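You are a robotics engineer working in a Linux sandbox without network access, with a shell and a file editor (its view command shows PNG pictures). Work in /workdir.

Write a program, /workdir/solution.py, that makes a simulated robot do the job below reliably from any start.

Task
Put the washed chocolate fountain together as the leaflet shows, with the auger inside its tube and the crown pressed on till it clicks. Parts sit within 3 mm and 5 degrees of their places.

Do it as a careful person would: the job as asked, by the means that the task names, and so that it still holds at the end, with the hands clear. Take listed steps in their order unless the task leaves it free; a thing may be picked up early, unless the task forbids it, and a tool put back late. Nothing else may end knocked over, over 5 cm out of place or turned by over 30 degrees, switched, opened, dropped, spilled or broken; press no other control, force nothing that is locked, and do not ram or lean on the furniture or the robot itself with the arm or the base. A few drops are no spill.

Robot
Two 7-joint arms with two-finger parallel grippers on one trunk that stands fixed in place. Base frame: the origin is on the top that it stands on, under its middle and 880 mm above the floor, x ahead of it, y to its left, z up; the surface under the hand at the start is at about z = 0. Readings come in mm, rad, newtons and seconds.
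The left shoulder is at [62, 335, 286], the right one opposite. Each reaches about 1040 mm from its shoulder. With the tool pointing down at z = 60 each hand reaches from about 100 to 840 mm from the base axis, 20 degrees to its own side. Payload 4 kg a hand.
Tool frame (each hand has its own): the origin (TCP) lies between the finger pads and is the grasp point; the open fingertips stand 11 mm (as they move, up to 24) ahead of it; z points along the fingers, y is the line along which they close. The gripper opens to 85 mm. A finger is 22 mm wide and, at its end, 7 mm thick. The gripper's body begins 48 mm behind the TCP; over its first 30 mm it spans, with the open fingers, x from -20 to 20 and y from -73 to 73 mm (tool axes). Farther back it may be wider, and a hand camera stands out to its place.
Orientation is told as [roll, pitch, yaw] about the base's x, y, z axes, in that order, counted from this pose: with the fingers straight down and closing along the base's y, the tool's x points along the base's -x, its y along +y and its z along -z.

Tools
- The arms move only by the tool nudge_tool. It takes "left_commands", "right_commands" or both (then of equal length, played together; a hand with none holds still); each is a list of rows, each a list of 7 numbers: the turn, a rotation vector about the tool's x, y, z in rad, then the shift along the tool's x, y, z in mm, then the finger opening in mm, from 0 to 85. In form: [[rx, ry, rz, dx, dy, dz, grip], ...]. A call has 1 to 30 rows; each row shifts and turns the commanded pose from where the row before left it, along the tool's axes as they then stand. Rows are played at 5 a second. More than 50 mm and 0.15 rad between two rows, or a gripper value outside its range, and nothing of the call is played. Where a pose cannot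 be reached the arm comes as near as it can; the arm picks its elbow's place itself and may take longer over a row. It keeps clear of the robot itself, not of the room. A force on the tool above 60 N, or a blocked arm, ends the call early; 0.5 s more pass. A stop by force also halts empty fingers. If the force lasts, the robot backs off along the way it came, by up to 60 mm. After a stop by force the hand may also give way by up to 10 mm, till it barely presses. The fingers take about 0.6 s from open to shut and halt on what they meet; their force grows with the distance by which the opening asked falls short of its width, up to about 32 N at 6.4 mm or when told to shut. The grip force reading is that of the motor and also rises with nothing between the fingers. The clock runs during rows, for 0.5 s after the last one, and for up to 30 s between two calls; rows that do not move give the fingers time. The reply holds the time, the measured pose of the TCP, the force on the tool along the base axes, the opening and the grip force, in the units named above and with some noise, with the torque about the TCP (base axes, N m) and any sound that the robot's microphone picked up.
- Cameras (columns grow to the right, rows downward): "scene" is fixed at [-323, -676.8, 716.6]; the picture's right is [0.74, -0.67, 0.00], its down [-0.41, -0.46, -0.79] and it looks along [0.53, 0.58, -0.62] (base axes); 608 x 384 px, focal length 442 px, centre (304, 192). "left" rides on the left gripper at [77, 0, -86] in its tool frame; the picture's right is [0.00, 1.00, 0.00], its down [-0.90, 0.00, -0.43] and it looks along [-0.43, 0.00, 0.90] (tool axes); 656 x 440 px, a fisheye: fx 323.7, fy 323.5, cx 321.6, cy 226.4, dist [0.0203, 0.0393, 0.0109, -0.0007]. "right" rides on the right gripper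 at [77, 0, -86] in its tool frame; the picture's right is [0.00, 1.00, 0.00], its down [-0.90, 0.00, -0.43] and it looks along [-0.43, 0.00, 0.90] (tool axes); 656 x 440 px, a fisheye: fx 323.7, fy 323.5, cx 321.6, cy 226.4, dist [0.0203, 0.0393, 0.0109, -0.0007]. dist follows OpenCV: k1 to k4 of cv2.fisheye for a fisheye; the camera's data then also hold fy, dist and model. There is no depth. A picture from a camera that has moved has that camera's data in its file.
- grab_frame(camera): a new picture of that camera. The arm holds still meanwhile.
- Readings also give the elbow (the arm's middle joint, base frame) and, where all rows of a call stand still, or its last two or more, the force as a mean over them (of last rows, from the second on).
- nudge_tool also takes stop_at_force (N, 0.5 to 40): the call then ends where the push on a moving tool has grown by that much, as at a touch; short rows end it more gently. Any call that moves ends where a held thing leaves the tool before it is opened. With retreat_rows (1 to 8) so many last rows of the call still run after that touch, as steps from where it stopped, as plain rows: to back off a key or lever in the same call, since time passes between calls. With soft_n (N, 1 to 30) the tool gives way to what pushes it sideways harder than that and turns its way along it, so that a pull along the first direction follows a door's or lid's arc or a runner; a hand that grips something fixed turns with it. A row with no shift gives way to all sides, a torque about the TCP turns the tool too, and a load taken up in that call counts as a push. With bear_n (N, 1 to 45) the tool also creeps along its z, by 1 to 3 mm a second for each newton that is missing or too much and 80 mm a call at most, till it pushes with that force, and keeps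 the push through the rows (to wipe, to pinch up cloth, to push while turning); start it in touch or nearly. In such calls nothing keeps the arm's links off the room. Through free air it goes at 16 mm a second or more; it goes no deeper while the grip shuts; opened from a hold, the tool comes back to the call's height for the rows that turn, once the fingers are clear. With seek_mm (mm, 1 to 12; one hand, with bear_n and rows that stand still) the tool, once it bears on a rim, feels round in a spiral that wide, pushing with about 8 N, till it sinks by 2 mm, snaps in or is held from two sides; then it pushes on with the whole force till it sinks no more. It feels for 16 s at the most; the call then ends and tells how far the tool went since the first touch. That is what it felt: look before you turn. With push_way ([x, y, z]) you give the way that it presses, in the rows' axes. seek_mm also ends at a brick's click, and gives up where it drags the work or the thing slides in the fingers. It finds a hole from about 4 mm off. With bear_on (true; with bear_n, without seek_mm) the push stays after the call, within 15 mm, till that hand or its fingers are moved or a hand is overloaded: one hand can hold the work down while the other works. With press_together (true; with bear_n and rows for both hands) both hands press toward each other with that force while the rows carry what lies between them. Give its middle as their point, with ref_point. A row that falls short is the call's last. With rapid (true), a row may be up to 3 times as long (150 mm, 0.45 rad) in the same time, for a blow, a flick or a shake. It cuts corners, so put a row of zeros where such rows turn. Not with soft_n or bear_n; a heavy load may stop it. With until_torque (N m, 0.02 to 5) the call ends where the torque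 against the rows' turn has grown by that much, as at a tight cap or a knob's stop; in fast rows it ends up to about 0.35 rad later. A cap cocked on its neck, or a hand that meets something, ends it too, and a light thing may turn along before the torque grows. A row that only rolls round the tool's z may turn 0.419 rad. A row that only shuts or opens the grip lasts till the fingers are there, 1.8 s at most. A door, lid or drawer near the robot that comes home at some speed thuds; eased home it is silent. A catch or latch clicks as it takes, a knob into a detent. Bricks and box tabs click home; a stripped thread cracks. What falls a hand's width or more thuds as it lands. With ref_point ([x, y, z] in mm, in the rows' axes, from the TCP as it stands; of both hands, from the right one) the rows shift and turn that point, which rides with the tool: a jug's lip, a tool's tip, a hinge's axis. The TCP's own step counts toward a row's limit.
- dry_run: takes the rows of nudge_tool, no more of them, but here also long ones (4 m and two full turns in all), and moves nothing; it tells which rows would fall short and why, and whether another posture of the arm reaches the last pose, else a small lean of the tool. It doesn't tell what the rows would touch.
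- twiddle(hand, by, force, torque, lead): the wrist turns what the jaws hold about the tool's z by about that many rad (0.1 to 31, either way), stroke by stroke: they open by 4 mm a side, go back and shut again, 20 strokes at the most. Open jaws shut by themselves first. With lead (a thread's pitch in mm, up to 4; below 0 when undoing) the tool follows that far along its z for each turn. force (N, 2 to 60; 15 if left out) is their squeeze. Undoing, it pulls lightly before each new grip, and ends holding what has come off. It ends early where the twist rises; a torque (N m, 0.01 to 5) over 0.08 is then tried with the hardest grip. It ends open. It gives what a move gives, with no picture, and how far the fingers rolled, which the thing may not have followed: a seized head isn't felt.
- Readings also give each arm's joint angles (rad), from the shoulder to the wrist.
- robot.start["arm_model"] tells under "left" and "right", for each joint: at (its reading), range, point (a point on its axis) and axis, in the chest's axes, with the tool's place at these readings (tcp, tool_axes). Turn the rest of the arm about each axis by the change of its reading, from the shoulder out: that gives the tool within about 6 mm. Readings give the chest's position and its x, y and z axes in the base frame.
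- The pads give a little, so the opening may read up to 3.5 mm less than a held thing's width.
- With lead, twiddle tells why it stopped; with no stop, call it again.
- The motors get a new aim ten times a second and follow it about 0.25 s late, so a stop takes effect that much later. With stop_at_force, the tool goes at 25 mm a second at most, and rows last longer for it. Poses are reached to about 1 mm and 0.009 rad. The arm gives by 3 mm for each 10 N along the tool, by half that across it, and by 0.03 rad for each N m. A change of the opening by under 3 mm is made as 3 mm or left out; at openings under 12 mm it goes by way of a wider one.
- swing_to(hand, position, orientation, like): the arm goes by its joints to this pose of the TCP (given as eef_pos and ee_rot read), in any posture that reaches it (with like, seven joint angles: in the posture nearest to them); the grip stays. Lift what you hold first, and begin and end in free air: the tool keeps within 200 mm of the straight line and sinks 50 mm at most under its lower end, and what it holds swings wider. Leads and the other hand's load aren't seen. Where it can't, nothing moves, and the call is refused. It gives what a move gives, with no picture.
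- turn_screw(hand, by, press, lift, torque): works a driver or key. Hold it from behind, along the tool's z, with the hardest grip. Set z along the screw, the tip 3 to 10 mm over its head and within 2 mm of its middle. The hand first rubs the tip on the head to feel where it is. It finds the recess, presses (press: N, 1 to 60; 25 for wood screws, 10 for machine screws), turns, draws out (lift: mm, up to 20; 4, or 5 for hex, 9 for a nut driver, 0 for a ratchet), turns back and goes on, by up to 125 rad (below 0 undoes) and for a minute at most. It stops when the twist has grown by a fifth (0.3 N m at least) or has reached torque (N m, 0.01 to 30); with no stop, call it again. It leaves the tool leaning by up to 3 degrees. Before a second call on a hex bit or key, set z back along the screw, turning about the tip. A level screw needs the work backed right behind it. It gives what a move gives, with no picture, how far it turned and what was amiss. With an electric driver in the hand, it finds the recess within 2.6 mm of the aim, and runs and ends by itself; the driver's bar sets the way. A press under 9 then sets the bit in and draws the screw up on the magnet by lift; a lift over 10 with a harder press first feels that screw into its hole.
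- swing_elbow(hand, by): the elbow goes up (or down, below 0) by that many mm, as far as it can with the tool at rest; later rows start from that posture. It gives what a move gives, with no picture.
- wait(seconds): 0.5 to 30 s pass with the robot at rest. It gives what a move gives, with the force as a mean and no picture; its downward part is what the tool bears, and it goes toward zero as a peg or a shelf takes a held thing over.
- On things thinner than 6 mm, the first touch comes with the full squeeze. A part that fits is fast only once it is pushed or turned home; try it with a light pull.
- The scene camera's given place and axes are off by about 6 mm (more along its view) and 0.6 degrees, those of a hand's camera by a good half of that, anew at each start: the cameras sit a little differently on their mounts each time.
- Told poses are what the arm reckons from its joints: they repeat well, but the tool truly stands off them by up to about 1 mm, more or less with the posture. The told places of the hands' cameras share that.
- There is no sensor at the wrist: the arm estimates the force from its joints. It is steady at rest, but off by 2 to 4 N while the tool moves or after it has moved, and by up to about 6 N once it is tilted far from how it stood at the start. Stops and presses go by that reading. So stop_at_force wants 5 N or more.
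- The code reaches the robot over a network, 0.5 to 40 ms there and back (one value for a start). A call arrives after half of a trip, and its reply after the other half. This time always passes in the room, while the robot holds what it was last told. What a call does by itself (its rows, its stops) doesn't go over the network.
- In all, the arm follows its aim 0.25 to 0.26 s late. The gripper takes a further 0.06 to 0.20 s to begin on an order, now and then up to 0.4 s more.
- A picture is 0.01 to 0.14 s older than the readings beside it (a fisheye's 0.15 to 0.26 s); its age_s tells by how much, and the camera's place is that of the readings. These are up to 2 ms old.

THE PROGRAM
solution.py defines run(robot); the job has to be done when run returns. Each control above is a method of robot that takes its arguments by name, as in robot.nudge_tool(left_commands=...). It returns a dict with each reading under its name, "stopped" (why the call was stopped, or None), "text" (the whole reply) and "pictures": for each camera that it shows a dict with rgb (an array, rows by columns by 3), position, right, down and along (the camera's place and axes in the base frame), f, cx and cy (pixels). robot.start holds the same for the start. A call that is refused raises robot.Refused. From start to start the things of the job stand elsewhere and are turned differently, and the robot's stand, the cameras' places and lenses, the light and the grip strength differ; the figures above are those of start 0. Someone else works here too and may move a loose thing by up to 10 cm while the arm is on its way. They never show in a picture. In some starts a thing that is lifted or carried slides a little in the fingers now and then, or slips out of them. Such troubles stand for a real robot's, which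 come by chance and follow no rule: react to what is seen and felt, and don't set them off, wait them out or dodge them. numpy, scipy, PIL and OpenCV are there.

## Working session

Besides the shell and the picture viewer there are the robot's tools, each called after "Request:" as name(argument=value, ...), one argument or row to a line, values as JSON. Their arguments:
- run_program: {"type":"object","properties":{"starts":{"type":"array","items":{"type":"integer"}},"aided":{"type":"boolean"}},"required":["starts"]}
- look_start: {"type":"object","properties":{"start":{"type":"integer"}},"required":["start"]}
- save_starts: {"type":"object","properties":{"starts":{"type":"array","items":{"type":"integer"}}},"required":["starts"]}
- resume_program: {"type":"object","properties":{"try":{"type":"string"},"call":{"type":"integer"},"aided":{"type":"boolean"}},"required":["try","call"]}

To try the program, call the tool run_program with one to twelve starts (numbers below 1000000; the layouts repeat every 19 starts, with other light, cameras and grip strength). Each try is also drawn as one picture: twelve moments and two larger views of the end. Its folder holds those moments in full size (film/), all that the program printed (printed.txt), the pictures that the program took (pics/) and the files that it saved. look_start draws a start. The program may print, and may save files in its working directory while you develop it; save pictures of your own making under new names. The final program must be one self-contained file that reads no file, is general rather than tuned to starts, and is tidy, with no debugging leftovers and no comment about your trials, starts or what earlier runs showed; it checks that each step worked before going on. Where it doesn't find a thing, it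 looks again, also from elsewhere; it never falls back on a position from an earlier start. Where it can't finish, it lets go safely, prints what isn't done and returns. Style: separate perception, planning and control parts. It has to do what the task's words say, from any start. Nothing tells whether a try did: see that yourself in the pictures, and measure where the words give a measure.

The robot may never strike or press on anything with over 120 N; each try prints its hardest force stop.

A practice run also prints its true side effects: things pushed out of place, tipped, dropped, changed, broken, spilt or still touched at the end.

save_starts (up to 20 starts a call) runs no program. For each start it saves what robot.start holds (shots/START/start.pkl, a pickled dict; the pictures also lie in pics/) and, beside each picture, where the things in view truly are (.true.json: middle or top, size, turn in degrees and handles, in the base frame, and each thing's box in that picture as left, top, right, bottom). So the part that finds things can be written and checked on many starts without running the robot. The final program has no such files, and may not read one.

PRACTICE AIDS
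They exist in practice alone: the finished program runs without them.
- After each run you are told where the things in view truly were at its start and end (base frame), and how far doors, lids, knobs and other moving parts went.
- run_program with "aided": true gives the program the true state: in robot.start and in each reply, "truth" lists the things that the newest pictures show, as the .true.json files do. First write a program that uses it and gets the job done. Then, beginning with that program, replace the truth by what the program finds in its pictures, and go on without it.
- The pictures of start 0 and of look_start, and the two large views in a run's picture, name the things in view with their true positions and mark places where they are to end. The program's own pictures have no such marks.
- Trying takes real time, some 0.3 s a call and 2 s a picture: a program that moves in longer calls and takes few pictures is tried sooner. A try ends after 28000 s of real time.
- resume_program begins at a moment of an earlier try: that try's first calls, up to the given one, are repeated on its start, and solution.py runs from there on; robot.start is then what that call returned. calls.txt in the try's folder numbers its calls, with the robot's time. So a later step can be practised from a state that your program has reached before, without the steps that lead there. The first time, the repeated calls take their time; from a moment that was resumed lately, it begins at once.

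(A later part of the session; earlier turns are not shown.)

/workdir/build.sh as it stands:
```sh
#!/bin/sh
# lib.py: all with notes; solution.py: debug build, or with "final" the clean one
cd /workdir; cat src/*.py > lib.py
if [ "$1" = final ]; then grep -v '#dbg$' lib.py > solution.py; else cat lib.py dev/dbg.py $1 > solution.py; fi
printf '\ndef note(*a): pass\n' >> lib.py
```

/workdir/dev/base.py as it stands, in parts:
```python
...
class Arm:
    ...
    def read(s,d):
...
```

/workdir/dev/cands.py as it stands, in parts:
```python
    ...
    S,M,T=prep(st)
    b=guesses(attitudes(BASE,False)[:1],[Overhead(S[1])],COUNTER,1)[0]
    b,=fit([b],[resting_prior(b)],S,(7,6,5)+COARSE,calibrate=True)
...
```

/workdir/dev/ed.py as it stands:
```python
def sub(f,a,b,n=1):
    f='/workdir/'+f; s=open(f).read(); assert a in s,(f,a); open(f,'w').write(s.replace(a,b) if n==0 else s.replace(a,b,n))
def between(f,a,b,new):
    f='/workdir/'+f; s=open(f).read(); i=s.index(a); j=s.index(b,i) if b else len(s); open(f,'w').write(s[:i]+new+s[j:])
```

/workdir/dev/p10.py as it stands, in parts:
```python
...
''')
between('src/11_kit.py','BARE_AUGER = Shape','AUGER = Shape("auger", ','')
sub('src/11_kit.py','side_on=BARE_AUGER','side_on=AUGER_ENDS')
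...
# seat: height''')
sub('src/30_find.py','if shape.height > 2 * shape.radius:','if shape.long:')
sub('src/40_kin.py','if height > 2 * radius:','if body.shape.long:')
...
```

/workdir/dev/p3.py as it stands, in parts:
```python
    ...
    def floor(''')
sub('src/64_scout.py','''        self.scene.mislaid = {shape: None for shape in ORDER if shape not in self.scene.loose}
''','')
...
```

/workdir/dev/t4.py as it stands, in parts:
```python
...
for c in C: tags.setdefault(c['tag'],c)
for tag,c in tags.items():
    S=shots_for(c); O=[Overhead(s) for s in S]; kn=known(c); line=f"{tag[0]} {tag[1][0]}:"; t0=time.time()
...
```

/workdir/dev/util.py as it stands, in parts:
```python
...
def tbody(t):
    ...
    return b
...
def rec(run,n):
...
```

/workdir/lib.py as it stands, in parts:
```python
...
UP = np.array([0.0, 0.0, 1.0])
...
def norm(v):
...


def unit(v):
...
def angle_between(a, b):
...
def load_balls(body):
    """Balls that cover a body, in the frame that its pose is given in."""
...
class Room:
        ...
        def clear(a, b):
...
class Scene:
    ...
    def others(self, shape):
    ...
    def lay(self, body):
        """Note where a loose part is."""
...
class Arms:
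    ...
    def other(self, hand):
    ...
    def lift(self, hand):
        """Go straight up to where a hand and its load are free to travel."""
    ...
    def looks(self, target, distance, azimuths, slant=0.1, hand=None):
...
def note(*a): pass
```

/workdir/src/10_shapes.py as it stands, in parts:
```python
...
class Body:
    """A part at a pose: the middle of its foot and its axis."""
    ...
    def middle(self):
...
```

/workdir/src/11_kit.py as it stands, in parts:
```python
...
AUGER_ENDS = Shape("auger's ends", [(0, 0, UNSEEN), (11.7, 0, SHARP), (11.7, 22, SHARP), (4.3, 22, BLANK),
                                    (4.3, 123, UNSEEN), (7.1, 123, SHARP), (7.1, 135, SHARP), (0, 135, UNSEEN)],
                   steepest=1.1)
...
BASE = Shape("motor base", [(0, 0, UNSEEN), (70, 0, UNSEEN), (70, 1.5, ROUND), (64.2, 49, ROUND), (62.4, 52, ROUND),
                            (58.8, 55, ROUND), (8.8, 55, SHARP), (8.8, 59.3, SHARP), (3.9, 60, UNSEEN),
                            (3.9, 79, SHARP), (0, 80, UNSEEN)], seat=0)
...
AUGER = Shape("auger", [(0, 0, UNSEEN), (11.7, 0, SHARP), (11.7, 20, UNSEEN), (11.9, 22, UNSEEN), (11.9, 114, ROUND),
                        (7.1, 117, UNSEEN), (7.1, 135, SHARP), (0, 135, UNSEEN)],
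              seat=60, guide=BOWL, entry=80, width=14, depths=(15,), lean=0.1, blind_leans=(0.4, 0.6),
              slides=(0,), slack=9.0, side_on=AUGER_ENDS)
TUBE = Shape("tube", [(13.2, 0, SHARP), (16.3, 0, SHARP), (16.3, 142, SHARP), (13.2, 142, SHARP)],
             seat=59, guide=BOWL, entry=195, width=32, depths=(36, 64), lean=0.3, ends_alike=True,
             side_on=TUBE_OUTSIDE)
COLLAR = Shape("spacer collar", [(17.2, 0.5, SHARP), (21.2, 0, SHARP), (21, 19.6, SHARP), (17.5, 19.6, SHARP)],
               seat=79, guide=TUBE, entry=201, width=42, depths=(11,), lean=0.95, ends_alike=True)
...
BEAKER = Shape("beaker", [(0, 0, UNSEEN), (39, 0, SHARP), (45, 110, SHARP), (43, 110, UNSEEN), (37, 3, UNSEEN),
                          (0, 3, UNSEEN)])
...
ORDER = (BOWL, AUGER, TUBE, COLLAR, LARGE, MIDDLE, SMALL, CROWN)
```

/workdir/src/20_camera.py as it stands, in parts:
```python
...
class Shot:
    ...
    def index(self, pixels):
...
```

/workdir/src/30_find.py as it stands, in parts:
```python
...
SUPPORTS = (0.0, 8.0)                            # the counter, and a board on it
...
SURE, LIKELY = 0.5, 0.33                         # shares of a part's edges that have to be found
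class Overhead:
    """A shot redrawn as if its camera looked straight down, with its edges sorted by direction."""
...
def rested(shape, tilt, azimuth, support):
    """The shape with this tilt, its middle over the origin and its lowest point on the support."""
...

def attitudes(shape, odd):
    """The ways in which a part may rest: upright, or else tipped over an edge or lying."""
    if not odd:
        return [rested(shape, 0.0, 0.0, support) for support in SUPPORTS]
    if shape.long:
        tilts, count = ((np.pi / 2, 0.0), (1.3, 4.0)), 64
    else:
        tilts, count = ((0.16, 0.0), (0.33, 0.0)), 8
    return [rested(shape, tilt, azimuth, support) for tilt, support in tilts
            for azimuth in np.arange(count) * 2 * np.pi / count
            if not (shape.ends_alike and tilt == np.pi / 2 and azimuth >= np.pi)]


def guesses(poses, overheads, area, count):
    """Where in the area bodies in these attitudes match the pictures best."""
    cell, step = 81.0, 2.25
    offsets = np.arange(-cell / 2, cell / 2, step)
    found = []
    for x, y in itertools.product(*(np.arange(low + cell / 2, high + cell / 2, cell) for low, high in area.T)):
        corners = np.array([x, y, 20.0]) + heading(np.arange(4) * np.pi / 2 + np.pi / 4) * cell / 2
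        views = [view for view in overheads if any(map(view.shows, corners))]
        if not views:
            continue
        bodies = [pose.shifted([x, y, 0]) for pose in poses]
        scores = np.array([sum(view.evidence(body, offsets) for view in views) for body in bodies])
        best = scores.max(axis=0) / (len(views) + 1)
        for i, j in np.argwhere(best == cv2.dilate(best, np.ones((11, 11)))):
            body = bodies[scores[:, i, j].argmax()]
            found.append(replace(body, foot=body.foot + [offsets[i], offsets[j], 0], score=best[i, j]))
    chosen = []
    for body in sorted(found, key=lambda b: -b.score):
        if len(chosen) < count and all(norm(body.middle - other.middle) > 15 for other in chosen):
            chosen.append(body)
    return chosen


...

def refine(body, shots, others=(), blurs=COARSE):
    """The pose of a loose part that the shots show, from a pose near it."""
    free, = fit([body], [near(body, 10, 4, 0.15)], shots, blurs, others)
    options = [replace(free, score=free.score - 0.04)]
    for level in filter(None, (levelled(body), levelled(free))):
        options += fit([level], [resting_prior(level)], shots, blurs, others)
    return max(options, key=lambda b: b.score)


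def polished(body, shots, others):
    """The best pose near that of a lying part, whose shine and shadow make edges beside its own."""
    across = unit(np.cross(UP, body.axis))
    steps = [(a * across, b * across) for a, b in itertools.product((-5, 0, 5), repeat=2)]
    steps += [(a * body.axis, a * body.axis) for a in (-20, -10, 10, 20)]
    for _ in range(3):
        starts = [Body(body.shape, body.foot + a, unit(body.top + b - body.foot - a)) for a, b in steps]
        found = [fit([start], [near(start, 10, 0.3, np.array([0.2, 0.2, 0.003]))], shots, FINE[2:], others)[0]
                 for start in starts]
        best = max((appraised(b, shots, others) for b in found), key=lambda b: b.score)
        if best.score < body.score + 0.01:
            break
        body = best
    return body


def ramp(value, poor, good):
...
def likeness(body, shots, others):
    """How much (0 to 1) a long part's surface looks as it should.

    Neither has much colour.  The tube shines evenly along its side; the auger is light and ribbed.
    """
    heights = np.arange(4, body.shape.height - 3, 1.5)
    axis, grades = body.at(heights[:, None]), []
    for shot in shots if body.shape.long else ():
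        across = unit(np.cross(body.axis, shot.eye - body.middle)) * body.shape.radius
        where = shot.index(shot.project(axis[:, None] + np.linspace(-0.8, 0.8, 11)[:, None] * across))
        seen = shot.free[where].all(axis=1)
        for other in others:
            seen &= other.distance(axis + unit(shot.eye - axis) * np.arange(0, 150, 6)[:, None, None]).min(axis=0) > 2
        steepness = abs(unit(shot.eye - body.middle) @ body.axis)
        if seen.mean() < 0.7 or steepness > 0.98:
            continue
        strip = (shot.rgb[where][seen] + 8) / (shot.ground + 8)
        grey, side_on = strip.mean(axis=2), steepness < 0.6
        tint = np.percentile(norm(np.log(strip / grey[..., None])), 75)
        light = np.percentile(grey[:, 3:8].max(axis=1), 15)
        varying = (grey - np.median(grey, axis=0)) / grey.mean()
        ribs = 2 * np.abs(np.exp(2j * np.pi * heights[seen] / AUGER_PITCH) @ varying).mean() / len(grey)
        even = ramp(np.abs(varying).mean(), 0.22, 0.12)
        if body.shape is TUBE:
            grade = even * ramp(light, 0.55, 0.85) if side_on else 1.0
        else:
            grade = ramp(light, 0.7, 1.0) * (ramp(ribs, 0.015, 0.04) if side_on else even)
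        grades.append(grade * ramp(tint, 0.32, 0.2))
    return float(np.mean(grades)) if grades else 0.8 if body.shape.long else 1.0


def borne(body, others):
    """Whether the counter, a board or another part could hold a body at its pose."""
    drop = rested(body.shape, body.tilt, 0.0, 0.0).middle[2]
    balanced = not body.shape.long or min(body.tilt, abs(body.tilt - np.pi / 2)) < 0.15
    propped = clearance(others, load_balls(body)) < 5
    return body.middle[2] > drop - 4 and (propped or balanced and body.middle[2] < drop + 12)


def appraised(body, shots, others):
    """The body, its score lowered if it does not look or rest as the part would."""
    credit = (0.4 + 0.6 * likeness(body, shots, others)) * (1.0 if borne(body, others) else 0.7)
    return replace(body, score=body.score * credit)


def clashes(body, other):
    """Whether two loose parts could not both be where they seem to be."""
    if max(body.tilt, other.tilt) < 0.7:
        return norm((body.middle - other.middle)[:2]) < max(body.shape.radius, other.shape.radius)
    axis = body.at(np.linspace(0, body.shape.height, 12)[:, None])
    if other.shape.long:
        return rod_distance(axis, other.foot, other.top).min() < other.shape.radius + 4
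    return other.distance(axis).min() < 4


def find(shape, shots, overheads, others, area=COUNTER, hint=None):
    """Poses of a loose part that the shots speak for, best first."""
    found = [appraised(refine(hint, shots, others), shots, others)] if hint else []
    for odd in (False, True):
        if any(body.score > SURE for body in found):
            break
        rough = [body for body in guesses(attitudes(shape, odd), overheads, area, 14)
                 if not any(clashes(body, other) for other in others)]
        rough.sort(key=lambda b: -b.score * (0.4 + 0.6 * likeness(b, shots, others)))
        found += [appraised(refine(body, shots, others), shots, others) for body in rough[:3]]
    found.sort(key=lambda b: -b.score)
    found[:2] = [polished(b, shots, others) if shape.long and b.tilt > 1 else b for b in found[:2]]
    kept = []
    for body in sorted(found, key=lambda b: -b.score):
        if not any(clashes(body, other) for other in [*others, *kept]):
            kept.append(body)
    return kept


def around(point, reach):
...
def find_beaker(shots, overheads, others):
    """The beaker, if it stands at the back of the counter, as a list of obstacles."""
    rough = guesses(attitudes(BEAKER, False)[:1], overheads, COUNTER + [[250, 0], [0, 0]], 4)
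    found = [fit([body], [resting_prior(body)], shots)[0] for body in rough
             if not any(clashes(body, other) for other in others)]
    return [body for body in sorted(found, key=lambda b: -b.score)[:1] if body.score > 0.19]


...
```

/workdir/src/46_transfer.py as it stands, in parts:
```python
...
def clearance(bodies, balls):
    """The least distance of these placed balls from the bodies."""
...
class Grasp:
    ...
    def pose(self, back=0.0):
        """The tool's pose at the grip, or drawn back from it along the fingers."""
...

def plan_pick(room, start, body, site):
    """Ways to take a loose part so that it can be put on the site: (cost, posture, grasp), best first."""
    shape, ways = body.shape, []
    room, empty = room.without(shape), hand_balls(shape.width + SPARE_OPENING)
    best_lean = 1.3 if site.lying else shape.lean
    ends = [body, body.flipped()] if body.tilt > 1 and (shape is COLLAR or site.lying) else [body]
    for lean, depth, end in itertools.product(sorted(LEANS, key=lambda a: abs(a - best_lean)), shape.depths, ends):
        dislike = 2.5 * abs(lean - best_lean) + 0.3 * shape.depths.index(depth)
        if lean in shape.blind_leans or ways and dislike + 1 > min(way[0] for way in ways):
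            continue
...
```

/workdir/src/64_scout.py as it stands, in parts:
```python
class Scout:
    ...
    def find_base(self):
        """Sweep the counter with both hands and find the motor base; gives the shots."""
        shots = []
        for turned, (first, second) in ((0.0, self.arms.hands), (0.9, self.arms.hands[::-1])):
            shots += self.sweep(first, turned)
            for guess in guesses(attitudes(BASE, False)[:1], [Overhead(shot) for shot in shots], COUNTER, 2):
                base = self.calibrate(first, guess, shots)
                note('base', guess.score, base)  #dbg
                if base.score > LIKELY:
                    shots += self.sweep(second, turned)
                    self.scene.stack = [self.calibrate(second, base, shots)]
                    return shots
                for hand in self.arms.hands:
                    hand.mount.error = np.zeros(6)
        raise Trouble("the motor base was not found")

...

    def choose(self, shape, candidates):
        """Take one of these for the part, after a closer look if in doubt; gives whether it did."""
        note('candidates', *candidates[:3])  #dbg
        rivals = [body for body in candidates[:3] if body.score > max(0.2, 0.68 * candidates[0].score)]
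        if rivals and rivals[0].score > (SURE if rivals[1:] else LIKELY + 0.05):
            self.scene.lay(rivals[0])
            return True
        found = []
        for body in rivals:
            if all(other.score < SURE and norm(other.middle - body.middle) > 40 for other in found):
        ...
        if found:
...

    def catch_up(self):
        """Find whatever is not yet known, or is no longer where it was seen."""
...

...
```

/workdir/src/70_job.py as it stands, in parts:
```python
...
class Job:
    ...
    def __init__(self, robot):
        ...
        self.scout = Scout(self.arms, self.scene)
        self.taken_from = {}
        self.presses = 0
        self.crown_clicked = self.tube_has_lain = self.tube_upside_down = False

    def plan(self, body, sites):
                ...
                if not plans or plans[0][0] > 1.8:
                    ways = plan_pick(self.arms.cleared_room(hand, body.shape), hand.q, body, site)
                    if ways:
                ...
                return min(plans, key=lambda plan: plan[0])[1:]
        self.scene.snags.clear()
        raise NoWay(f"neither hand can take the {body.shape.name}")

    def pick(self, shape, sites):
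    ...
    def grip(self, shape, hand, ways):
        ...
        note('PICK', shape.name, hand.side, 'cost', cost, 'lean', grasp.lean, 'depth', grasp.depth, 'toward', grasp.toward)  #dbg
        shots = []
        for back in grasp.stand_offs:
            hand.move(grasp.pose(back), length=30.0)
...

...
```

View /workdir/v/a.png

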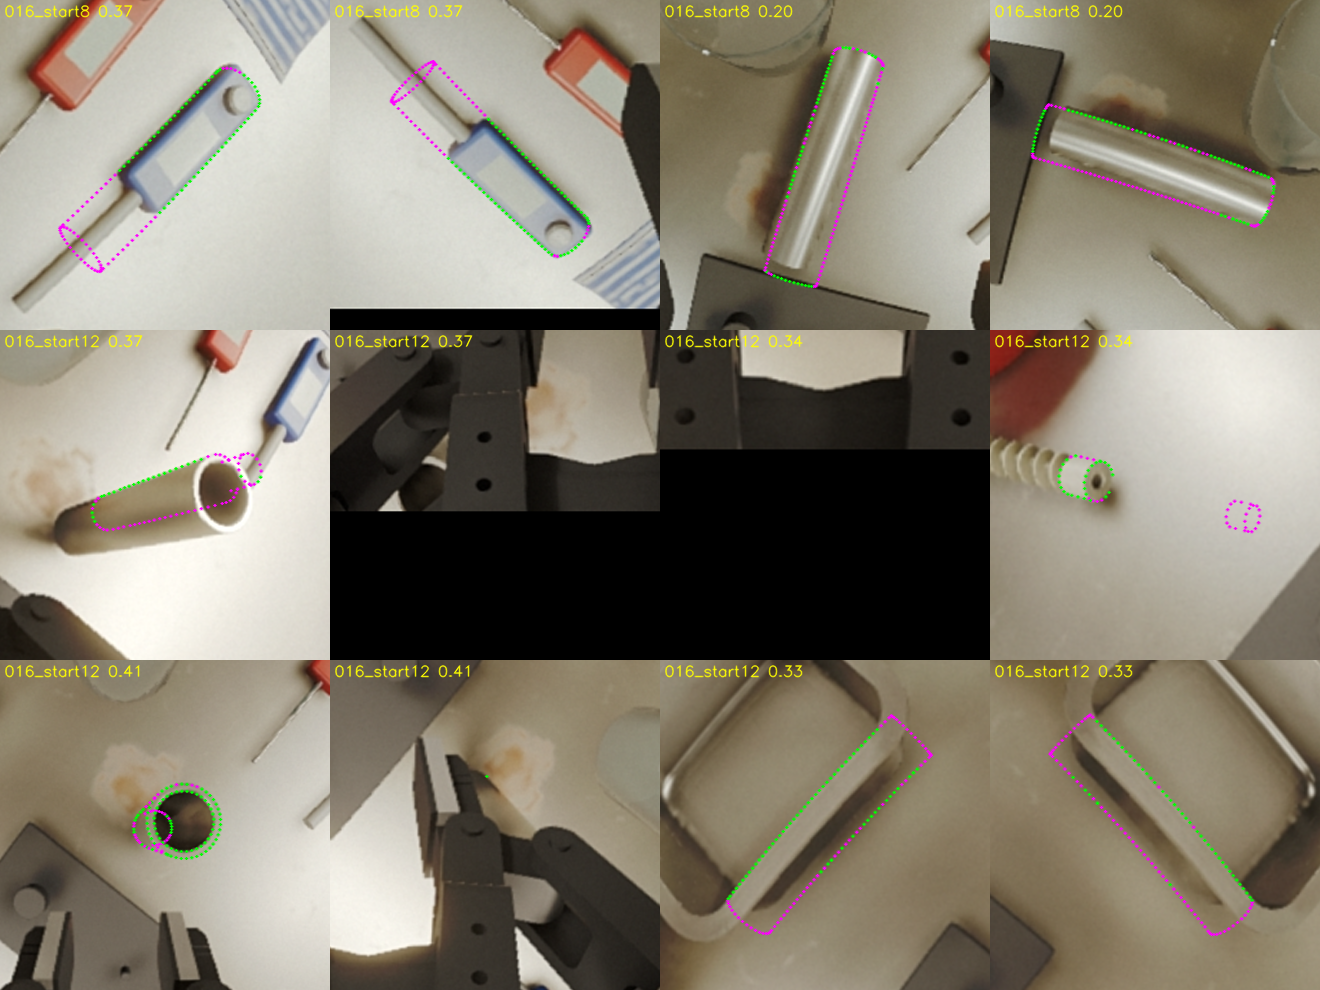

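```bash
cd /workdir && grep -h -A1 -E "seen <tub.* t(7|8|9)[0-9]" runs/01[126]*/log.txt | grep -v "^--" | cut -c1-110 | head -24; grep -n "shape.width\|\.depths" src/*.py | cut -c1-170
```

```text
183 seen <tub 0.61 [202.7,-475.7,16.3] t90.0 err[0.7,-1.7,0.3] T90> [0.5,0.3,-0.0]
185   shot 24 right wall 354
185 seen <tub 0.61 [202.6,-475.9,16.3] t90.0 err[0.6,-1.9,0.3] T90> [-0.2,-0.1,-0.0]
189 feel [21.2,23.2,-48.6] -> [20.9,22.8,-48.7] F [-1.2,-0.8,1.9] False
197 seen <tub 0.57 [277.0,-518.6,16.3] t90.0 err[1.0,-0.6,0.3] T90> [1.2,0.3,-0.1]
198   shot 26 right wall 413
198 seen <tub 0.59 [276.8,-518.1,16.3] t90.0 err[0.8,-0.1,0.3] T90> [-0.1,0.6,0.1]
202 feel [-3.4,31.1,-48.2] -> [-2.4,27.5,-41.7] F [1.5,-0.9,-1.3] True
188 seen <tub 0.62 [203.2,-475.5,16.3] t90.0 err[1.2,-1.5,0.3] T90> [1.5,0.7,-0.0]
190   shot 25 right wall 369
190 seen <tub 0.59 [203.0,-475.5,16.4] t90.0 err[1.0,-1.5,0.4] T90> [-0.2,0.0,0.1]
194 feel [20.4,23.9,-48.3] -> [20.0,24.4,-48.4] F [-0.2,-0.5,1.7] False
117 seen <tub 0.55 [249.1,-228.6,40.8] t73.2 err[-0.9,0.4,1.8] T106> [-0.5,0.9,1.2]
119   shot 13 left wall 241
119 seen <tub 0.50 [249.0,-228.7,40.5] t73.7 err[-1.0,0.3,1.5] T106> [-0.2,-0.1,-0.3]
123 feel [1.1,-0.8,-57.8] -> [1.4,-0.2,-57.9] F [-2.5,0.0,0.2] False
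172 seen <tub 0.58 [276.7,-517.9,16.3] t90.0 err[0.7,0.1,0.3] T90> [0.7,1.1,-0.1]
173   shot 25 right wall 349
173 seen <tub 0.58 [276.6,-518.1,16.3] t90.0 err[0.6,-0.1,0.3] T90> [-0.1,-0.1,0.0]
177 feel [9.5,27.3,-49.7] -> [9.2,27.6,-49.6] F [1.0,-1.6,1.0] False
361 seen <tub 0.23 [363.7,-533.8,16.3] t90.0 err[0.7,0.2,0.3] T90> [1.4,0.5,-0.0]
361 TROUBLE the tube is not where it was
226 seen <tub 0.22 [241.6,-642.3,13.0] t83.1 err[-124.4,-206.3,-3.0] T90> [-0.9,-3.2,0.7]
226 TROUBLE the tube is not where it was
src/46_transfer.py:40:        return lowest_corner - tool @ [-11.0, 0.0, fingertip(self.body.shape.width) + back], tool
src/46_transfer.py:85:    balls = placed_balls(hand_balls(held.shape.width)[FINGERS:], *carrying_pose(held, site.at(heights), TOOL_DOWN))
src/46_transfer.py:106:    empty = hand_balls(held.shape.width + SPARE_OPENING)
src/46_transfer.py:109:    laden = np.vstack([hand_balls(held.shape.width), load_balls(held)])
src/46_transfer.py:128:    room, empty = room.without(shape), hand_balls(shape.width + SPARE_OPENING)
src/46_transfer.py:131:    for lean, depth, end in itertools.product(sorted(LEANS, key=lambda a: abs(a - best_lean)), shape.depths, ends):
src/46_transfer.py:132:        dislike = 2.5 * abs(lean - best_lean) + 0.3 * shape.depths.index(depth)
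src/60_hand.py:53:        return bool(self.load) and abs(self.opening - self.load.shape.width) > 9
src/70_job.py:52:        hand.set_grip(shape.width + SPARE_OPENING)
src/70_job.py:70:        if abs(hand.opening - shape.width) > 4:
src/70_job.py:71:            hand.set_grip(shape.width + SPARE_OPENING)
src/70_job.py:115:        hand.set_grip(shape.width + SPARE_OPENING)
```

```bash
cd /workdir && export OMP_NUM_THREADS=1; cat > dev/p11.py <<'E'
from ed import *
sub('src/11_kit.py','''width=14, depths=(15,), lean=0.1, blind_leans=(0.4, 0.6),
              slides=(0,), slack=9.0, side_on=AUGER_ENDS)''','''width=23, depths=(38, 64), lean=0.1, blind_leans=(0.4, 0.6),
              slides=(0,), slack=9.0, side_on=AUGER_ENDS)''')
between('src/30_find.py','def borne','def appraised','')
sub('src/30_find.py','def refine(','''def borne(body, others):
    """Whether the counter, a board or another part could hold a body at its pose."""
    height = body.middle[2] - rested(body.shape, body.tilt, 0.0, 0.0).middle[2]
    balanced = not body.shape.long or min(body.tilt, abs(body.tilt - np.pi / 2)) < 0.12
    return height > -4 and (balanced and height < 12 or clearance(others, load_balls(body)) < 3)


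def refine(''')
sub('src/30_find.py','score=free.score - 0.04)]','score=(free.score - 0.04) * (1 if borne(free, others) else 0.7))]')
between('src/30_find.py','def appraised','def clashes','''def appraised(body, shots, others):
    """The body, its score lowered if it does not look like the part."""
    return replace(body, score=body.score * (0.4 + 0.6 * likeness(body, shots, others)))


''')
sub('src/30_find.py','''rough.sort(key=lambda b: -b.score * (0.4 + 0.6 * likeness(b, shots, others)))''','''rough.sort(key=lambda b: -appraised(b, shots, others).score)''')
sub('src/30_find.py','''        if seen.mean() < 0.7 or steepness > 0.98:
            continue
''','''        if seen.mean() < 0.7:
            continue
''')
sub('src/30_find.py','''        tint = np.percentile(norm(np.log(strip / grey[..., None])), 75)
''','''        tint = np.percentile(norm(np.log(strip / grey[..., None])), 85)
''')
sub('src/30_find.py','ramp(tint, 0.32, 0.2)','ramp(tint, 0.34, 0.22)')
sub('src/30_find.py','''    heights = np.arange(4, body.shape.height - 3, 1.5)
''','''    if not body.shape.long:
        return 1.0
    heights = np.arange(4, body.shape.height - 3, 1.5)
''')
sub('src/30_find.py','for shot in shots if body.shape.long else ():','for shot in shots:')
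sub('src/30_find.py','if grades else 0.8 if body.shape.long else 1.0','if grades else 0.5')
sub('src/30_find.py','''    across = unit(np.cross(UP, body.axis))
    steps''','''    across = unit(np.cross(UP, body.axis))
    steps''')
sub('src/30_find.py','''        best = max((appraised(b, shots, others) for b in found), key=lambda b: b.score)
''','''        best = appraised(max(found, key=lambda b: b.score), shots, others)
''')
sub('src/30_find.py','if shape.long and b.tilt > 1 else b','if shape.long and b.tilt > 1 and borne(b, others) else b')
sub('src/30_find.py','''        tilts, count = ((0.16, 0.0), (0.33, 0.0)), 8
''','''        tilts, count = ((0.16, 0.0), (0.33, 0.0), *[(np.pi / 2, 0.0)] * (shape is COLLAR)), 12
''')
between('src/64_scout.py','    def choose','    def catch_up','''    def inspect(self, body):
        """Close shots of what may be this part.  A lying tube shows best from its ends, an auger from its sides."""
        if body.tilt < 1 or not body.shape.long:
            return self.arms.looks(body.middle, self.CLOSE, (-0.8, 0.8), 0.3)
        along = np.arctan2(body.axis[1], body.axis[0])
        if body.shape is TUBE:
            return self.arms.looks(body.middle, self.CLOSE, along + np.array([0, np.pi]), 0.6)
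        return self.arms.looks(body.middle, self.CLOSE, along + np.array([0.5, -0.5]) * np.pi, 0.25)

    def choose(self, shape, candidates):
        """Take one of these for the part, after a closer look if in doubt; gives whether it did."""
        note('candidates', *candidates[:3])  #dbg
        rivals = [body for body in candidates[:3] if body.score > max(0.18, 0.65 * candidates[0].score)]
        if rivals and rivals[0].score > (SURE if rivals[1:] or rivals[0].tilt > 1 else LIKELY + 0.05):
            self.scene.lay(rivals[0])
            return True
        found = []
        for body in rivals:
            if all(other.score < SURE - 0.05 and norm(other.middle - body.middle) > 40 for other in found):
                shots = self.inspect(body)
                found += find(shape, shots, [Overhead(shot) for shot in shots], self.scene.others(shape),
                              around(body.middle, 80), hint=body)[:1]
                note('  closer', *found)  #dbg
        found = [body for body in found if body.score > LIKELY]
        if found:
            self.scene.lay(max(found, key=lambda b: b.score))
        return bool(found)

''')
sub('src/46_transfer.py','''def plan_pick(room, start, body, site):
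    """Ways to take a loose part so that it can be put on the site: (cost, posture, grasp), best first."""''','''def plan_pick(room, start, body, site, failed_leans=()):
    """Ways to take a loose part so that it can be put on the site: (cost, posture, grasp), best first."""''')
sub('src/46_transfer.py','0.3 * shape.depths.index(depth)','0.3 * shape.depths.index(depth) + 0.7 * failed_leans.count(lean)')
sub('src/70_job.py','hand.q, body, site)','hand.q, body, site,\n                                     self.failed_leans[body.shape])')
sub('src/70_job.py','''        self.taken_from = {}
''','''        self.taken_from, self.failed_leans = {}, {shape: [] for shape in ORDER}
''')
sub('src/70_job.py','''        shots = []
        for back in grasp.stand_offs:''','''        self.failed_leans[shape].append(grasp.lean)
        shots = []
        for back in grasp.stand_offs:''')
sub('src/70_job.py','''        self.scene.snags.clear()
        self.arms.lift(hand)''','''        self.scene.snags.clear()
        self.failed_leans[shape].clear()
        self.arms.lift(hand)''')
E
python3 dev/p11.py; ./build.sh; cat > dev/t6.py <<'E'
from util import *
for run in ('016_start10','016_start11'):
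  for n in range(20,50):
    s=rec(run,n); t=s.true(AUGER)
    if not t or s.load: continue
    b=tbody(t); th=np.degrees(angle_between(unit(s.eye-b.middle),b.axis))
    if th<9: r=refine(b,[s]); print(run,n,round(th,1),round(norm(s.eye-b.middle)),round(r.score,2),r.middle-b.middle)
E
python3 dev/t6.py | head -12; sed -i 's/^for tag,c in tags.items():/for tag,c in list(tags.items())[::int(sys.argv[2])]:/' dev/t4.py;  (timeout 560 python3 dev/t4.py 0 1 > v/c0.txt 2>&1 &  timeout 560 python3 dev/t4.py 1 1 > v/c1.txt 2>&1; wait); cut -c1-170 v/c0.txt v/c1.txt | grep -vE "tube\*? \*\*0.[4-7]. 0.[012].*auger\*? \*\*0.[4-7]. 0.[012]"
```

```text
016_start10 22 1.6 293 0.47 [ 4.92 -1.24  3.71]
016_start10 23 3.8 325 0.48 [ 1.86 -0.73  0.01]
016_start10 24 3.4 325 0.49 [1.14 0.01 0.01]
016_start10 27 7.3 244 0.51 [ 1.56 -0.78  0.01]
016_start10 29 1.8 294 0.42 [ 4.7  -1.79  3.93]
016_start10 30 4.0 325 0.48 [ 1.69 -0.65  0.01]
016_start10 31 3.4 325 0.46 [ 1.28 -0.13  0.02]
016_start10 34 1.7 293 0.47 [ 4.64 -1.26  3.42]
016_start10 35 3.8 325 0.47 [ 1.88 -0.62  0.01]
016_start10 36 3.8 324 0.48 [ 1.18 -0.18  0.02]
016_start10 39 1.4 293 0.45 [ 3.87 -1.56  3.24]
016_start10 40 3.8 325 0.47 [ 1.71 -0.84  0.01]
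010_start0 1: tube* **0.64(e3) 0.22 0.21 | auger **0.57 0.10 0.07 | 12s
010_start4 1: tube* **0.54 0.31 0.14 | auger **0.47 0.13 0.11 | 28s
009_start12 1: tube* **0.49 0.30 0.20 | auger **0.43 0.17 0.11 | 27s
010_start16 1: tube* 0.28(e21) 0.18 0.14 | auger **0.49 0.18 0.11 | 26s
016_start8 1: tube* **0.39 0.28 0.19 | auger **0.34 0.20 0.11 | 32s
016_start8 11: tube* 0.23 0.20(e19) 0.18 | auger **0.54 0.20 0.18 | 2s
016_start8 13: tube* 0.25 0.13 0.10 | auger 0.21(e30) 0.15 0.11 | 4s
016_start8 15: tube* 0.14 0.13(e33) 0.13 | auger **0.48 0.17 0.13 | 5s
016_start11 55: tube* **0.43 0.30(e35) 0.16 | auger **0.48 0.08 0.05 | 6s
016_start11 57: tube* **0.42 0.25(e37) 0.10 | auger **0.34 0.11 0.09 | 5s
016_start11 59: tube* 0.24 0.14 0.12 | auger 0.14 0.11 0.06 | 2s
016_start12 27: tube 0.10 0.09 0.08 | auger* **0.48 | 5s
016_start12 29: tube **0.47 0.33 0.12 | auger* **0.41 0.10 0.08 | 5s
016_start12 33: tube **0.58 0.14 0.13 | auger* 0.18 0.14 | 4s
016_start12 40: tube **0.70(e3) 0.20(e33) 0.14 | auger* 0.34 0.30 0.16 | 2s
012_start4 1: tube* **0.56 0.24 0.24 | auger **0.39 0.13 0.13 | 37s
```

```bash
cd /workdir && export OMP_NUM_THREADS=1; cat > dev/p12.py <<'E'
from ed import *
between('src/30_find.py','def attitudes','def guesses','''def attitudes(shape):
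    """The ways in which a part may rest, in groups: upright; lying; tipped over an edge."""
    def ring(tilt, support, count):
        azimuths = np.arange(count // 2 if shape.ends_alike and tilt == np.pi / 2 else count) * 2 * np.pi / count
        return [rested(shape, tilt, azimuth, support) for azimuth in azimuths]

    upright = [rested(shape, 0.0, 0.0, support) for support in SUPPORTS]
    if shape.long:
        return upright, ring(np.pi / 2, 0.0, 64), ring(1.3, 4.0, 64)
    return upright, ring(0.16, 0.0, 8) + ring(0.33, 0.0, 8), *[ring(np.pi / 2, 0.0, 24)] * (shape is COLLAR)


''')
sub('src/30_find.py','''    for odd in (False, True):
        if any(body.score > SURE for body in found):
            break
        rough = [body for body in guesses(attitudes(shape, odd), overheads, area, 14)
                 if not any(clashes(body, other) for other in others)]
''','''    for poses in attitudes(shape):
        if any(body.score > SURE for body in found):
            break
        rough = [body for body in guesses(poses, overheads, area, 14)
                 if borne(body, others, 12) and not any(clashes(body, other) for other in others)]
''')
sub('src/30_find.py','def borne(body, others):','def borne(body, others, gap=3):')
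sub('src/30_find.py','load_balls(body)) < 3)','load_balls(body)) < gap)')
sub('src/30_find.py','attitudes(BEAKER, False)[:1]','[Body(BEAKER, np.zeros(3))]')
sub('src/64_scout.py','attitudes(BASE, False)[:1]','[Body(BASE, np.zeros(3))]')
E
python3 dev/p12.py; ./build.sh; sed -i 's/attitudes(BASE,False)\[:1\]/[Body(BASE,np.zeros(3))]/' dev/*.py; (timeout 560 python3 dev/t4.py 0 1 > v/c0.txt 2>&1 &  timeout 560 python3 dev/t4.py 1 1 > v/c1.txt 2>&1; wait); cut -c1-170 v/c0.txt v/c1.txt | grep -vE "tube\*? \*\*0.[4-7]. 0.[012].*auger\*? \*\*0.[4-7]. 0.[012]"
```

```text
010_start0 1: tube* **0.64(e3) 0.22 0.21 | auger **0.57 0.10 0.07 | 7s
010_start4 1: tube* **0.54 0.31 0.14 | auger **0.47 0.13 0.11 | 21s
009_start12 1: tube* **0.49 0.30 0.20 | auger **0.43 0.17 0.11 | 26s
010_start13 1: tube **0.44 0.33 0.27 | auger **0.55 0.11 0.09 | 11s
010_start16 1: tube* 0.28(e21) 0.18 0.16 | auger **0.49 0.18 0.14 | 24s
016_start8 1: tube* **0.39 0.28 0.21 | auger **0.34 0.20 0.11 | 35s
016_start8 11: tube* 0.39(e14) 0.30 0.18 | auger **0.54 0.20 0.18 | 3s
016_start8 13: tube* 0.25 0.15 0.07 | auger 0.21(e30) 0.13 0.13 | 4s
016_start8 15: tube* 0.33(e19) 0.14 0.13 | auger **0.48 0.20 0.17 | 6s
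016_start11 55: tube* **0.43 0.30(e35) 0.16 | auger **0.48 0.09 0.08 | 6s
016_start11 57: tube* **0.42 0.25(e37) 0.10 | auger **0.34 0.11 0.09 | 5s
016_start11 59: tube* 0.33 0.19 0.14 | auger 0.14 0.12 0.11 | 3s
016_start11 66: tube* **0.48 0.32(e31) 0.15 | auger **0.46 0.13 0.10 | 5s
016_start12 27: tube 0.12 0.09 0.08 | auger* **0.48 | 6s
016_start12 29: tube **0.47 0.33 0.12 | auger* **0.41 0.10 0.08 | 5s
016_start12 33: tube **0.58 0.14 0.13 | auger* **0.35 0.14 0.08 | 3s
016_start12 40: tube **0.70(e3) 0.20(e33) 0.14 | auger* 0.34 0.30 0.16 | 3s
012_start4 1: tube* **0.56 0.24 0.24 | auger **0.39 0.15 0.13 | 26s
```

```bash
cd /workdir && python3 -m pyflakes solution.py 2>&1 | head; cat dev/tplan3.py | head -30
```

```text
python3.13: No module named pyflakes
from tplan import *
from multiprocessing import Pool
def one(st):
    d,C,B,T=setup(st); O={s:b.middle*[1,1,0] for s,b in B.items()}
    q={s:plan_parking(Room(C[s],[],[],155),np.array(d[s+'_joint angles']),hand_balls(85))[0] for s in C}
    def outline(s):
        tcp,tool,p,_=C[s].forward(q[s]); b=placed_balls(hand_balls(85),tcp,tool); return np.vstack([b[b[:,3]>15],arm_balls(p)])
    def best(body,site,floor):
        o=''
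        for side in C:
            w=plan_pick(Room(C[side],list(B.values()),outline('left' if side=='right' else 'right'),floor),q[side],body,site)
            o+=f' {side[0]} '+(f'{w[0][0]:.1f} l{w[0][2].lean} d{w[0][2].depth} n{len(w)}' if w else '-')
        return o
    B[TUBE]=right_way_up(B[TUBE],B[AUGER]); out=f'{st}'
    B[BOWL]=Body(BOWL,B[BASE].foot+55*UP); B[AUGER]=Body(AUGER,B[BASE].foot+60*UP)
    if B[TUBE].tilt>1: out+=' lay:'+best(B[TUBE],Site(O[BOWL],12.,[],True),90)
    for sh in ORDER: B[sh]=Body(sh,B[BASE].foot+sh.seat*UP)
    for sh in ORDER[:1:-1]:
        if sh not in O: del B[sh]; continue
        out+=f' |{sh.name[:3]}'+best(B[sh],Site(O[sh],22.,[]) if sh is not TUBE else Site(O[BOWL]+[0,-60,0],12.,[]),90)
        B[sh]=Body(sh,O[sh]+8*UP)
    B[TUBE]=Body(TUBE,O[BOWL]+[0,-60,0]); out=out[out.index('|tub'):]+' lay'+best(B[TUBE],Site(O[BOWL],12.,[],True),90)
    return out
with Pool(4) as p: print('\n'.join(p.map(one,[12,7,8,11,16,0,4])))
```

```bash
cd /workdir && cat > dev/undef.py <<'E'
"""poor man's lint: undefined globals, unused top-level names, long lines"""
import ast,builtins,sys,re
src=open(sys.argv[1] if len(sys.argv)>1 else '/workdir/solution.py').read(); t=ast.parse(src)
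stores={n.id for n in ast.walk(t) if isinstance(n,ast.Name) and not isinstance(n.ctx,ast.Load)}
stores|={n.name for n in ast.walk(t) if isinstance(n,(ast.FunctionDef,ast.ClassDef,ast.ExceptHandler))}|{n.arg for n in ast.walk(t) if isinstance(n,ast.arg)}
stores|={(a.asname or a.name) for n in ast.walk(t) if isinstance(n,(ast.Import,ast.ImportFrom)) for a in n.names}
print('undefined',{n.id for n in ast.walk(t) if isinstance(n,ast.Name)}-stores-set(dir(builtins)))
attrs={n.attr for n in ast.walk(t) if isinstance(n,ast.Attribute) and isinstance(n.ctx,ast.Load)}
loads={n.id for n in ast.walk(t) if isinstance(n,ast.Name) and isinstance(n.ctx,ast.Load)}|attrs
print('unused',sorted(s for s in (stores|{n.attr for n in ast.walk(t) if isinstance(n,ast.Attribute)})-loads if s and not s.startswith('_')))
print('long',[i+1 for i,l in enumerate(src.split('\n')) if len(l)>120 and not l.endswith('#dbg')])
E
python3 dev/undef.py lib.py; ./build.sh
```

```text
undefined set()
unused ['run']
long [1662]
```

Request:
run_program(
  starts=[8,11,12,16],
  aided=true,
)

```text
start 8: the program ran to its end; ended at 581 s after 260 calls; force stops 0; side effects: none; picture: runs/017_start8/film.png
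truly, at the start (base frame, mm): fountain motor base middle [292.0, 107.0, 40.0], turned -87.0 degrees; fountain bowl middle [346.0, -95.0, 16.0], turned 0.0 degrees; fountain auger middle [243.0, -353.0, 76.0], turned -61.0 degrees; fountain tube middle [366.0, -436.0, 16.0], turned 25.0 degrees; spacer collar middle [275.0, 450.0, 18.0], turned -147.0 degrees; large fountain tier middle [391.0, 518.0, 22.0], turned -77.0 degrees; middle fountain tier middle [391.0, 281.0, 23.0], turned -90.0 degrees; small fountain tier middle [271.0, 366.0, 23.0], turned -90.0 degrees; fountain crown middle [271.0, 261.0, 20.0], turned -90.0 degrees; beaker middle [457.0, -478.0, 55.0], turned -63.0 degrees; highball glass middle [480.0, -590.0, 73.0], turned -90.0 degrees; fountain tier board middle [336.0, 366.0, 4.0], turned -90.0 degrees; fountain peg board middle [282.0, -331.0, 14.0], turned -61.0 degrees; spray bottle trigger middle [633.0, -494.0, 225.0], turned to -0.0 degrees (shut 0.0, open 20.0); probe thermometer middle [327.0, -573.0, 9.0], turned -86.0 degrees; spray bottle middle [620.0, -460.0, 135.0], turned 110.0 degrees
truly, at the end (base frame, mm): fountain motor base middle [292.0, 107.0, 40.0], turned -87.0 degrees; fountain bowl middle [292.0, 107.0, 71.0], turned 66.0 degrees; fountain auger middle [356.0, 32.0, 11.0], turned -79.0 degrees; fountain tube middle [366.0, -436.0, 16.0], turned 25.0 degrees; spacer collar middle [275.0, 450.0, 18.0], turned -147.0 degrees; large fountain tier middle [391.0, 518.0, 22.0], turned -77.0 degrees; middle fountain tier middle [391.0, 281.0, 23.0], turned -90.0 degrees; small fountain tier middle [271.0, 366.0, 23.0], turned -90.0 degrees; fountain crown middle [271.0, 261.0, 20.0], turned -90.0 degrees; hardness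 meter power button middle [243.0, -654.0, 22.0], slid to -0.0 (shut 0.0, open 4.0); hardness meter middle [247.0, -573.0, 9.0], turned -93.0 degrees; probe thermometer power button middle [332.0, -654.0, 22.0], slid to -0.0 (shut 0.0, open 4.0); probe thermometer middle [327.0, -573.0, 9.0], turned -86.0 degrees; highball glass middle [480.0, -590.0, 73.0], turned -90.0 degrees; wiping cloth middle [281.0, -821.0, 1.0], its own corners [[216.0, -706.0, 1.0], [212.0, -926.0, 2.0], [224.0, -932.0, 3.0], [220.0, -712.0, 3.0]], 53% lying open; beaker middle [457.0, -478.0, 55.0], turned -63.0 degrees
truly, parts that move: spray bottle trigger turns from 0 (shut) to 20 (open) degrees: -0 at the start, -0 to -0 on the way, -0 at the end; hardness meter power button slides from 0 (shut) to 4 (open) mm: -0 at the start, -0 to -0 on the way, -0 at the end; probe thermometer power button slides from 0 (shut) to 4 (open) mm: -0 at the start, -0 to -0 on the way, -0 at the end; spoon drawer slides from 0 (shut) to 368 (open) mm: 0 at the start, 0 to 0 on the way, 0 at the end; fork drawer slides from 0 (shut) to 368 (open) mm: 0 at the start, 0 to 0 on the way, 0 at the end
Trouble: the auger slipped out of the left hand
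Trouble: neither hand can take the auger
Trouble: neither hand can take the auger
Trouble: neither hand can take the auger
Trouble: neither hand can take the auger
Trouble: neither hand can take the auger
Trouble: neither hand can take the auger
Trouble: neither hand can take the auger
Trouble: neither hand can take the auger
Trouble: neither hand can take the auger
Not done: the auger is not fitted; the tube is not fitted; the spacer collar is not fitted; the large tier is not fitted; the middle tier is not fitted; the small tier is not fitted; the crown is not fitted; the crown has not clicked home

start 11: the program ran to its end; ended at 572 s after 230 calls; force stops 0; side effects: none; picture: runs/017_start11/film.png
truly, at the start (base frame, mm): fountain motor base middle [289.0, 15.0, 40.0], turned -95.0 degrees; fountain bowl middle [278.0, -168.0, 16.0], turned 86.0 degrees; fountain auger middle [302.0, -410.0, 76.0], turned -76.0 degrees; fountain tube middle [363.0, -534.0, 16.0], turned 12.0 degrees; spacer collar middle [225.0, 380.0, 17.0], turned -4.0 degrees; large fountain tier middle [382.0, 374.0, 23.0], turned -88.0 degrees; middle fountain tier middle [372.0, 186.0, 23.0], turned 179.0 degrees; small fountain tier middle [278.0, 295.0, 23.0], turned -88.0 degrees; fountain crown middle [243.0, 186.0, 20.0], turned -34.0 degrees; coffee cup middle [518.0, -47.0, 33.0], turned -148.0 degrees; cutlery pot middle [625.0, -40.0, 65.0], turned -90.0 degrees; soup bowl middle [575.0, -195.0, 28.0], turned 64.0 degrees; fountain tier board middle [343.0, 297.0, 4.0], turned -88.0 degrees; chocolate fountain leaflet middle [574.0, 285.0, 133.0], turned -90.0 degrees; fountain peg board middle [345.0, -399.0, 14.0], turned -76.0 degrees
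truly, at the end (base frame, mm): fountain motor base middle [289.0, 15.0, 40.0], turned -95.0 degrees; fountain bowl middle [289.0, 14.0, 71.0], turned -180.0 degrees; fountain auger middle [289.0, 14.0, 127.0], turned -72.0 degrees; fountain tube middle [291.0, -207.0, 17.0], turned 74.0 degrees; spacer collar middle [225.0, 380.0, 17.0], turned -4.0 degrees; large fountain tier middle [382.0, 374.0, 23.0], turned -88.0 degrees; hardness meter middle [247.0, -673.0, 9.0], turned -93.0 degrees; hardness meter power button middle [243.0, -754.0, 22.0], slid to -0.0 (shut 0.0, open 4.0); probe thermometer middle [327.0, -673.0, 9.0], turned -86.0 degrees; probe thermometer power button middle [332.0, -754.0, 22.0], slid to -0.0 (shut 0.0, open 4.0); beaker middle [450.0, -560.0, 55.0], turned -90.0 degrees; highball glass middle [480.0, -690.0, 73.0], turned -90.0 degrees; fountain peg board middle [345.0, -399.0, 14.0], turned -76.0 degrees; wiping cloth middle [281.0, -921.0, 1.0], its own corners [[216.0, -806.0, 1.0], [212.0, -1026.0, 2.0], [224.0, -1032.0, 3.0], [220.0, -812.0, 3.0]], 53% lying open; fountain tier board middle [343.0, 297.0, 4.0], turned -88.0 degrees
truly, parts that move: spray bottle trigger turns from 0 (shut) to 20 (open) degrees: -0 at the start, -0 to -0 on the way, -0 at the end; hardness meter power button slides from 0 (shut) to 4 (open) mm: -0 at the start, -0 to -0 on the way, -0 at the end; probe thermometer power button slides from 0 (shut) to 4 (open) mm: -0 at the start, -0 to -0 on the way, -0 at the end; fork drawer slides from 0 (shut) to 368 (open) mm: 0 at the start, 0 to 0 on the way, 0 at the end
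Trouble: neither hand can take the tube
Trouble: neither hand can take the tube
Trouble: neither hand can take the tube
Trouble: neither hand can take the tube
Trouble: neither hand can take the tube
Trouble: neither hand can take the tube
Trouble: neither hand can take the tube
Trouble: neither hand can take the tube
Trouble: neither hand can take the tube
Trouble: neither hand can take the tube
Not done: the tube is not fitted; the spacer collar is not fitted; the large tier is not fitted; the middle tier is not fitted; the small tier is not fitted; the crown is not fitted; the crown has not clicked home

start 12: the program ran to its end; ended at 483 s after 296 calls; force stops 0; side effects: none; picture: runs/017_start12/film.png
truly, at the start (base frame, mm): fountain motor base middle [285.0, 17.0, 40.0], turned 97.0 degrees; fountain bowl middle [267.0, -180.0, 16.0], turned 77.0 degrees; fountain auger middle [273.0, -385.0, 76.0], turned -83.0 degrees; fountain tube middle [250.0, -229.0, 39.0], turned 18.0 degrees; spacer collar middle [258.0, 418.0, 18.0], turned -94.0 degrees; large fountain tier middle [388.0, 394.0, 23.0], turned -7.0 degrees; middle fountain tier middle [373.0, 214.0, 23.0], turned -94.0 degrees; small fountain tier middle [260.0, 307.0, 23.0], turned -94.0 degrees; fountain crown middle [261.0, 181.0, 20.0], turned 10.0 degrees; beaker middle [450.0, -560.0, 55.0], turned -90.0 degrees; fountain peg board middle [318.0, -380.0, 14.0], turned -83.0 degrees; small shallow steel pan middle [560.0, -400.0, 33.0], turned -90.0 degrees; spray bottle middle [620.0, -560.0, 135.0], turned 110.0 degrees; highball glass middle [480.0, -690.0, 73.0], turned -90.0 degrees; chocolate fountain leaflet middle [580.0, 287.0, 133.0], turned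 -89.0 degrees; probe thermometer middle [327.0, -673.0, 9.0], turned -86.0 degrees
truly, at the end (base frame, mm): fountain motor base middle [285.0, 17.0, 40.0], turned 97.0 degrees; fountain bowl middle [284.0, 16.0, 71.0], turned 165.0 degrees; fountain auger middle [284.0, 17.0, 127.0], turned -87.0 degrees; fountain tube middle [284.0, 16.0, 130.0], turned -133.0 degrees; large fountain tier middle [283.0, 16.0, 114.0], turned -43.0 degrees; middle fountain tier middle [284.0, 16.0, 144.0], turned -157.0 degrees; small fountain tier middle [284.0, 16.0, 174.0], turned -171.0 degrees; fountain crown middle [284.0, 16.0, 203.0], turned -36.0 degrees; hardness meter middle [247.0, -673.0, 9.0], turned -93.0 degrees; hardness meter power button middle [243.0, -754.0, 22.0], slid to -0.0 (shut 0.0, open 4.0); probe thermometer middle [327.0, -673.0, 9.0], turned -86.0 degrees; probe thermometer power button middle [332.0, -754.0, 22.0], slid to -0.0 (shut 0.0, open 4.0); beaker middle [450.0, -560.0, 55.0], turned -90.0 degrees; highball glass middle [480.0, -690.0, 73.0], turned -90.0 degrees; fountain peg board middle [318.0, -380.0, 14.0], turned -83.0 degrees; wiping cloth middle [281.0, -921.0, 1.0], its own corners [[216.0, -806.0, 1.0], [212.0, -1026.0, 2.0], [224.0, -1032.0, 3.0], [220.0, -812.0, 3.0]], 53% lying open
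truly, parts that move: hardness meter power button slides from 0 (shut) to 4 (open) mm: -0 at the start, -0 to -0 on the way, -0 at the end; probe thermometer power button slides from 0 (shut) to 4 (open) mm: -0 at the start, -0 to -0 on the way, -0 at the end; spray bottle trigger turns from 0 (shut) to 20 (open) degrees: -0 at the start, -0 to -0 on the way, -0 at the end; fork drawer slides from 0 (shut) to 368 (open) mm: 0 at the start, 0 to 0 on the way, 0 at the end; spoon drawer slides from 0 (shut) to 368 (open) mm: 0 at the start, 0 to 0 on the way, 0 at the end
The fountain is put together.

start 16: the program ran to its end; ended at 522 s after 331 calls; force stops 0; side effects: thermometer tipped; thermometer was pushed out of place; picture: runs/017_start16/film.png
truly, at the start (base frame, mm): fountain motor base middle [277.0, 34.0, 40.0], turned -94.0 degrees; fountain bowl middle [294.0, -193.0, 16.0], turned 128.0 degrees; fountain auger middle [279.0, -404.0, 76.0], turned -91.0 degrees; fountain tube middle [343.0, -539.0, 17.0], turned 178.0 degrees; spacer collar middle [233.0, 427.0, 18.0], turned 45.0 degrees; large fountain tier middle [370.0, 370.0, 23.0], turned -89.0 degrees; middle fountain tier middle [386.0, 210.0, 23.0], turned -89.0 degrees; small fountain tier middle [246.0, 299.0, 23.0], turned 102.0 degrees; fountain crown middle [266.0, 188.0, 20.0], turned -89.0 degrees; fountain peg board middle [324.0, -404.0, 14.0], turned -91.0 degrees; beaker middle [450.0, -560.0, 55.0], turned -90.0 degrees; small shallow steel pan middle [560.0, -400.0, 33.0], turned -90.0 degrees; spray bottle trigger middle [633.0, -594.0, 225.0], turned to -0.0 degrees (shut 0.0, open 20.0); spray bottle middle [620.0, -560.0, 135.0], turned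 110.0 degrees; highball glass middle [480.0, -690.0, 73.0], turned -90.0 degrees; probe thermometer middle [325.0, -673.0, 9.0], turned -85.0 degrees
truly, at the end (base frame, mm): fountain motor base middle [277.0, 34.0, 40.0], turned -94.0 degrees; fountain bowl middle [277.0, 33.0, 71.0], turned 53.0 degrees; fountain auger middle [277.0, 34.0, 127.0], turned -82.0 degrees; fountain tube middle [277.0, 34.0, 130.0], turned 158.0 degrees; large fountain tier middle [276.0, 33.0, 114.0], turned -136.0 degrees; middle fountain tier middle [276.0, 33.0, 144.0], turned -133.0 degrees; small fountain tier middle [276.0, 33.0, 174.0], turned 36.0 degrees; fountain crown middle [277.0, 34.0, 203.0], turned -135.0 degrees; hardness meter middle [247.0, -673.0, 9.0], turned -93.0 degrees; hardness meter power button middle [243.0, -754.0, 22.0], slid to -0.0 (shut 0.0, open 4.0); probe thermometer middle [332.0, -669.0, 11.0], turned -90.0 degrees; beaker middle [450.0, -560.0, 55.0], turned -90.0 degrees; highball glass middle [480.0, -690.0, 73.0], turned -90.0 degrees; fountain peg board middle [324.0, -404.0, 14.0], turned -91.0 degrees; spray bottle trigger middle [633.0, -594.0, 225.0], turned to -0.0 degrees (shut 0.0, open 20.0); wiping cloth middle [281.0, -921.0, 1.0], its own corners [[216.0, -806.0, 1.0], [212.0, -1026.0, 2.0], [224.0, -1032.0, 3.0], [220.0, -812.0, 3.0]], 53% lying open
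truly, parts that move: spray bottle trigger turns from 0 (shut) to 20 (open) degrees: -0 at the start, -0 to -0 on the way, -0 at the end; hardness meter power button slides from 0 (shut) to 4 (open) mm: -0 at the start, -0 to -0 on the way, -0 at the end; probe thermometer power button slides from 0 (shut) to 4 (open) mm: -0 at the start, -0 to -0 on the way, -0 at the end; spoon drawer slides from 0 (shut) to 368 (open) mm: 0 at the start, 0 to 0 on the way, 0 at the end; fork drawer slides from 0 (shut) to 368 (open) mm: 0 at the start, 0 to 0 on the way, 0 at the end
Trouble: the small tier slipped out of the left hand
The fountain is put together.
```

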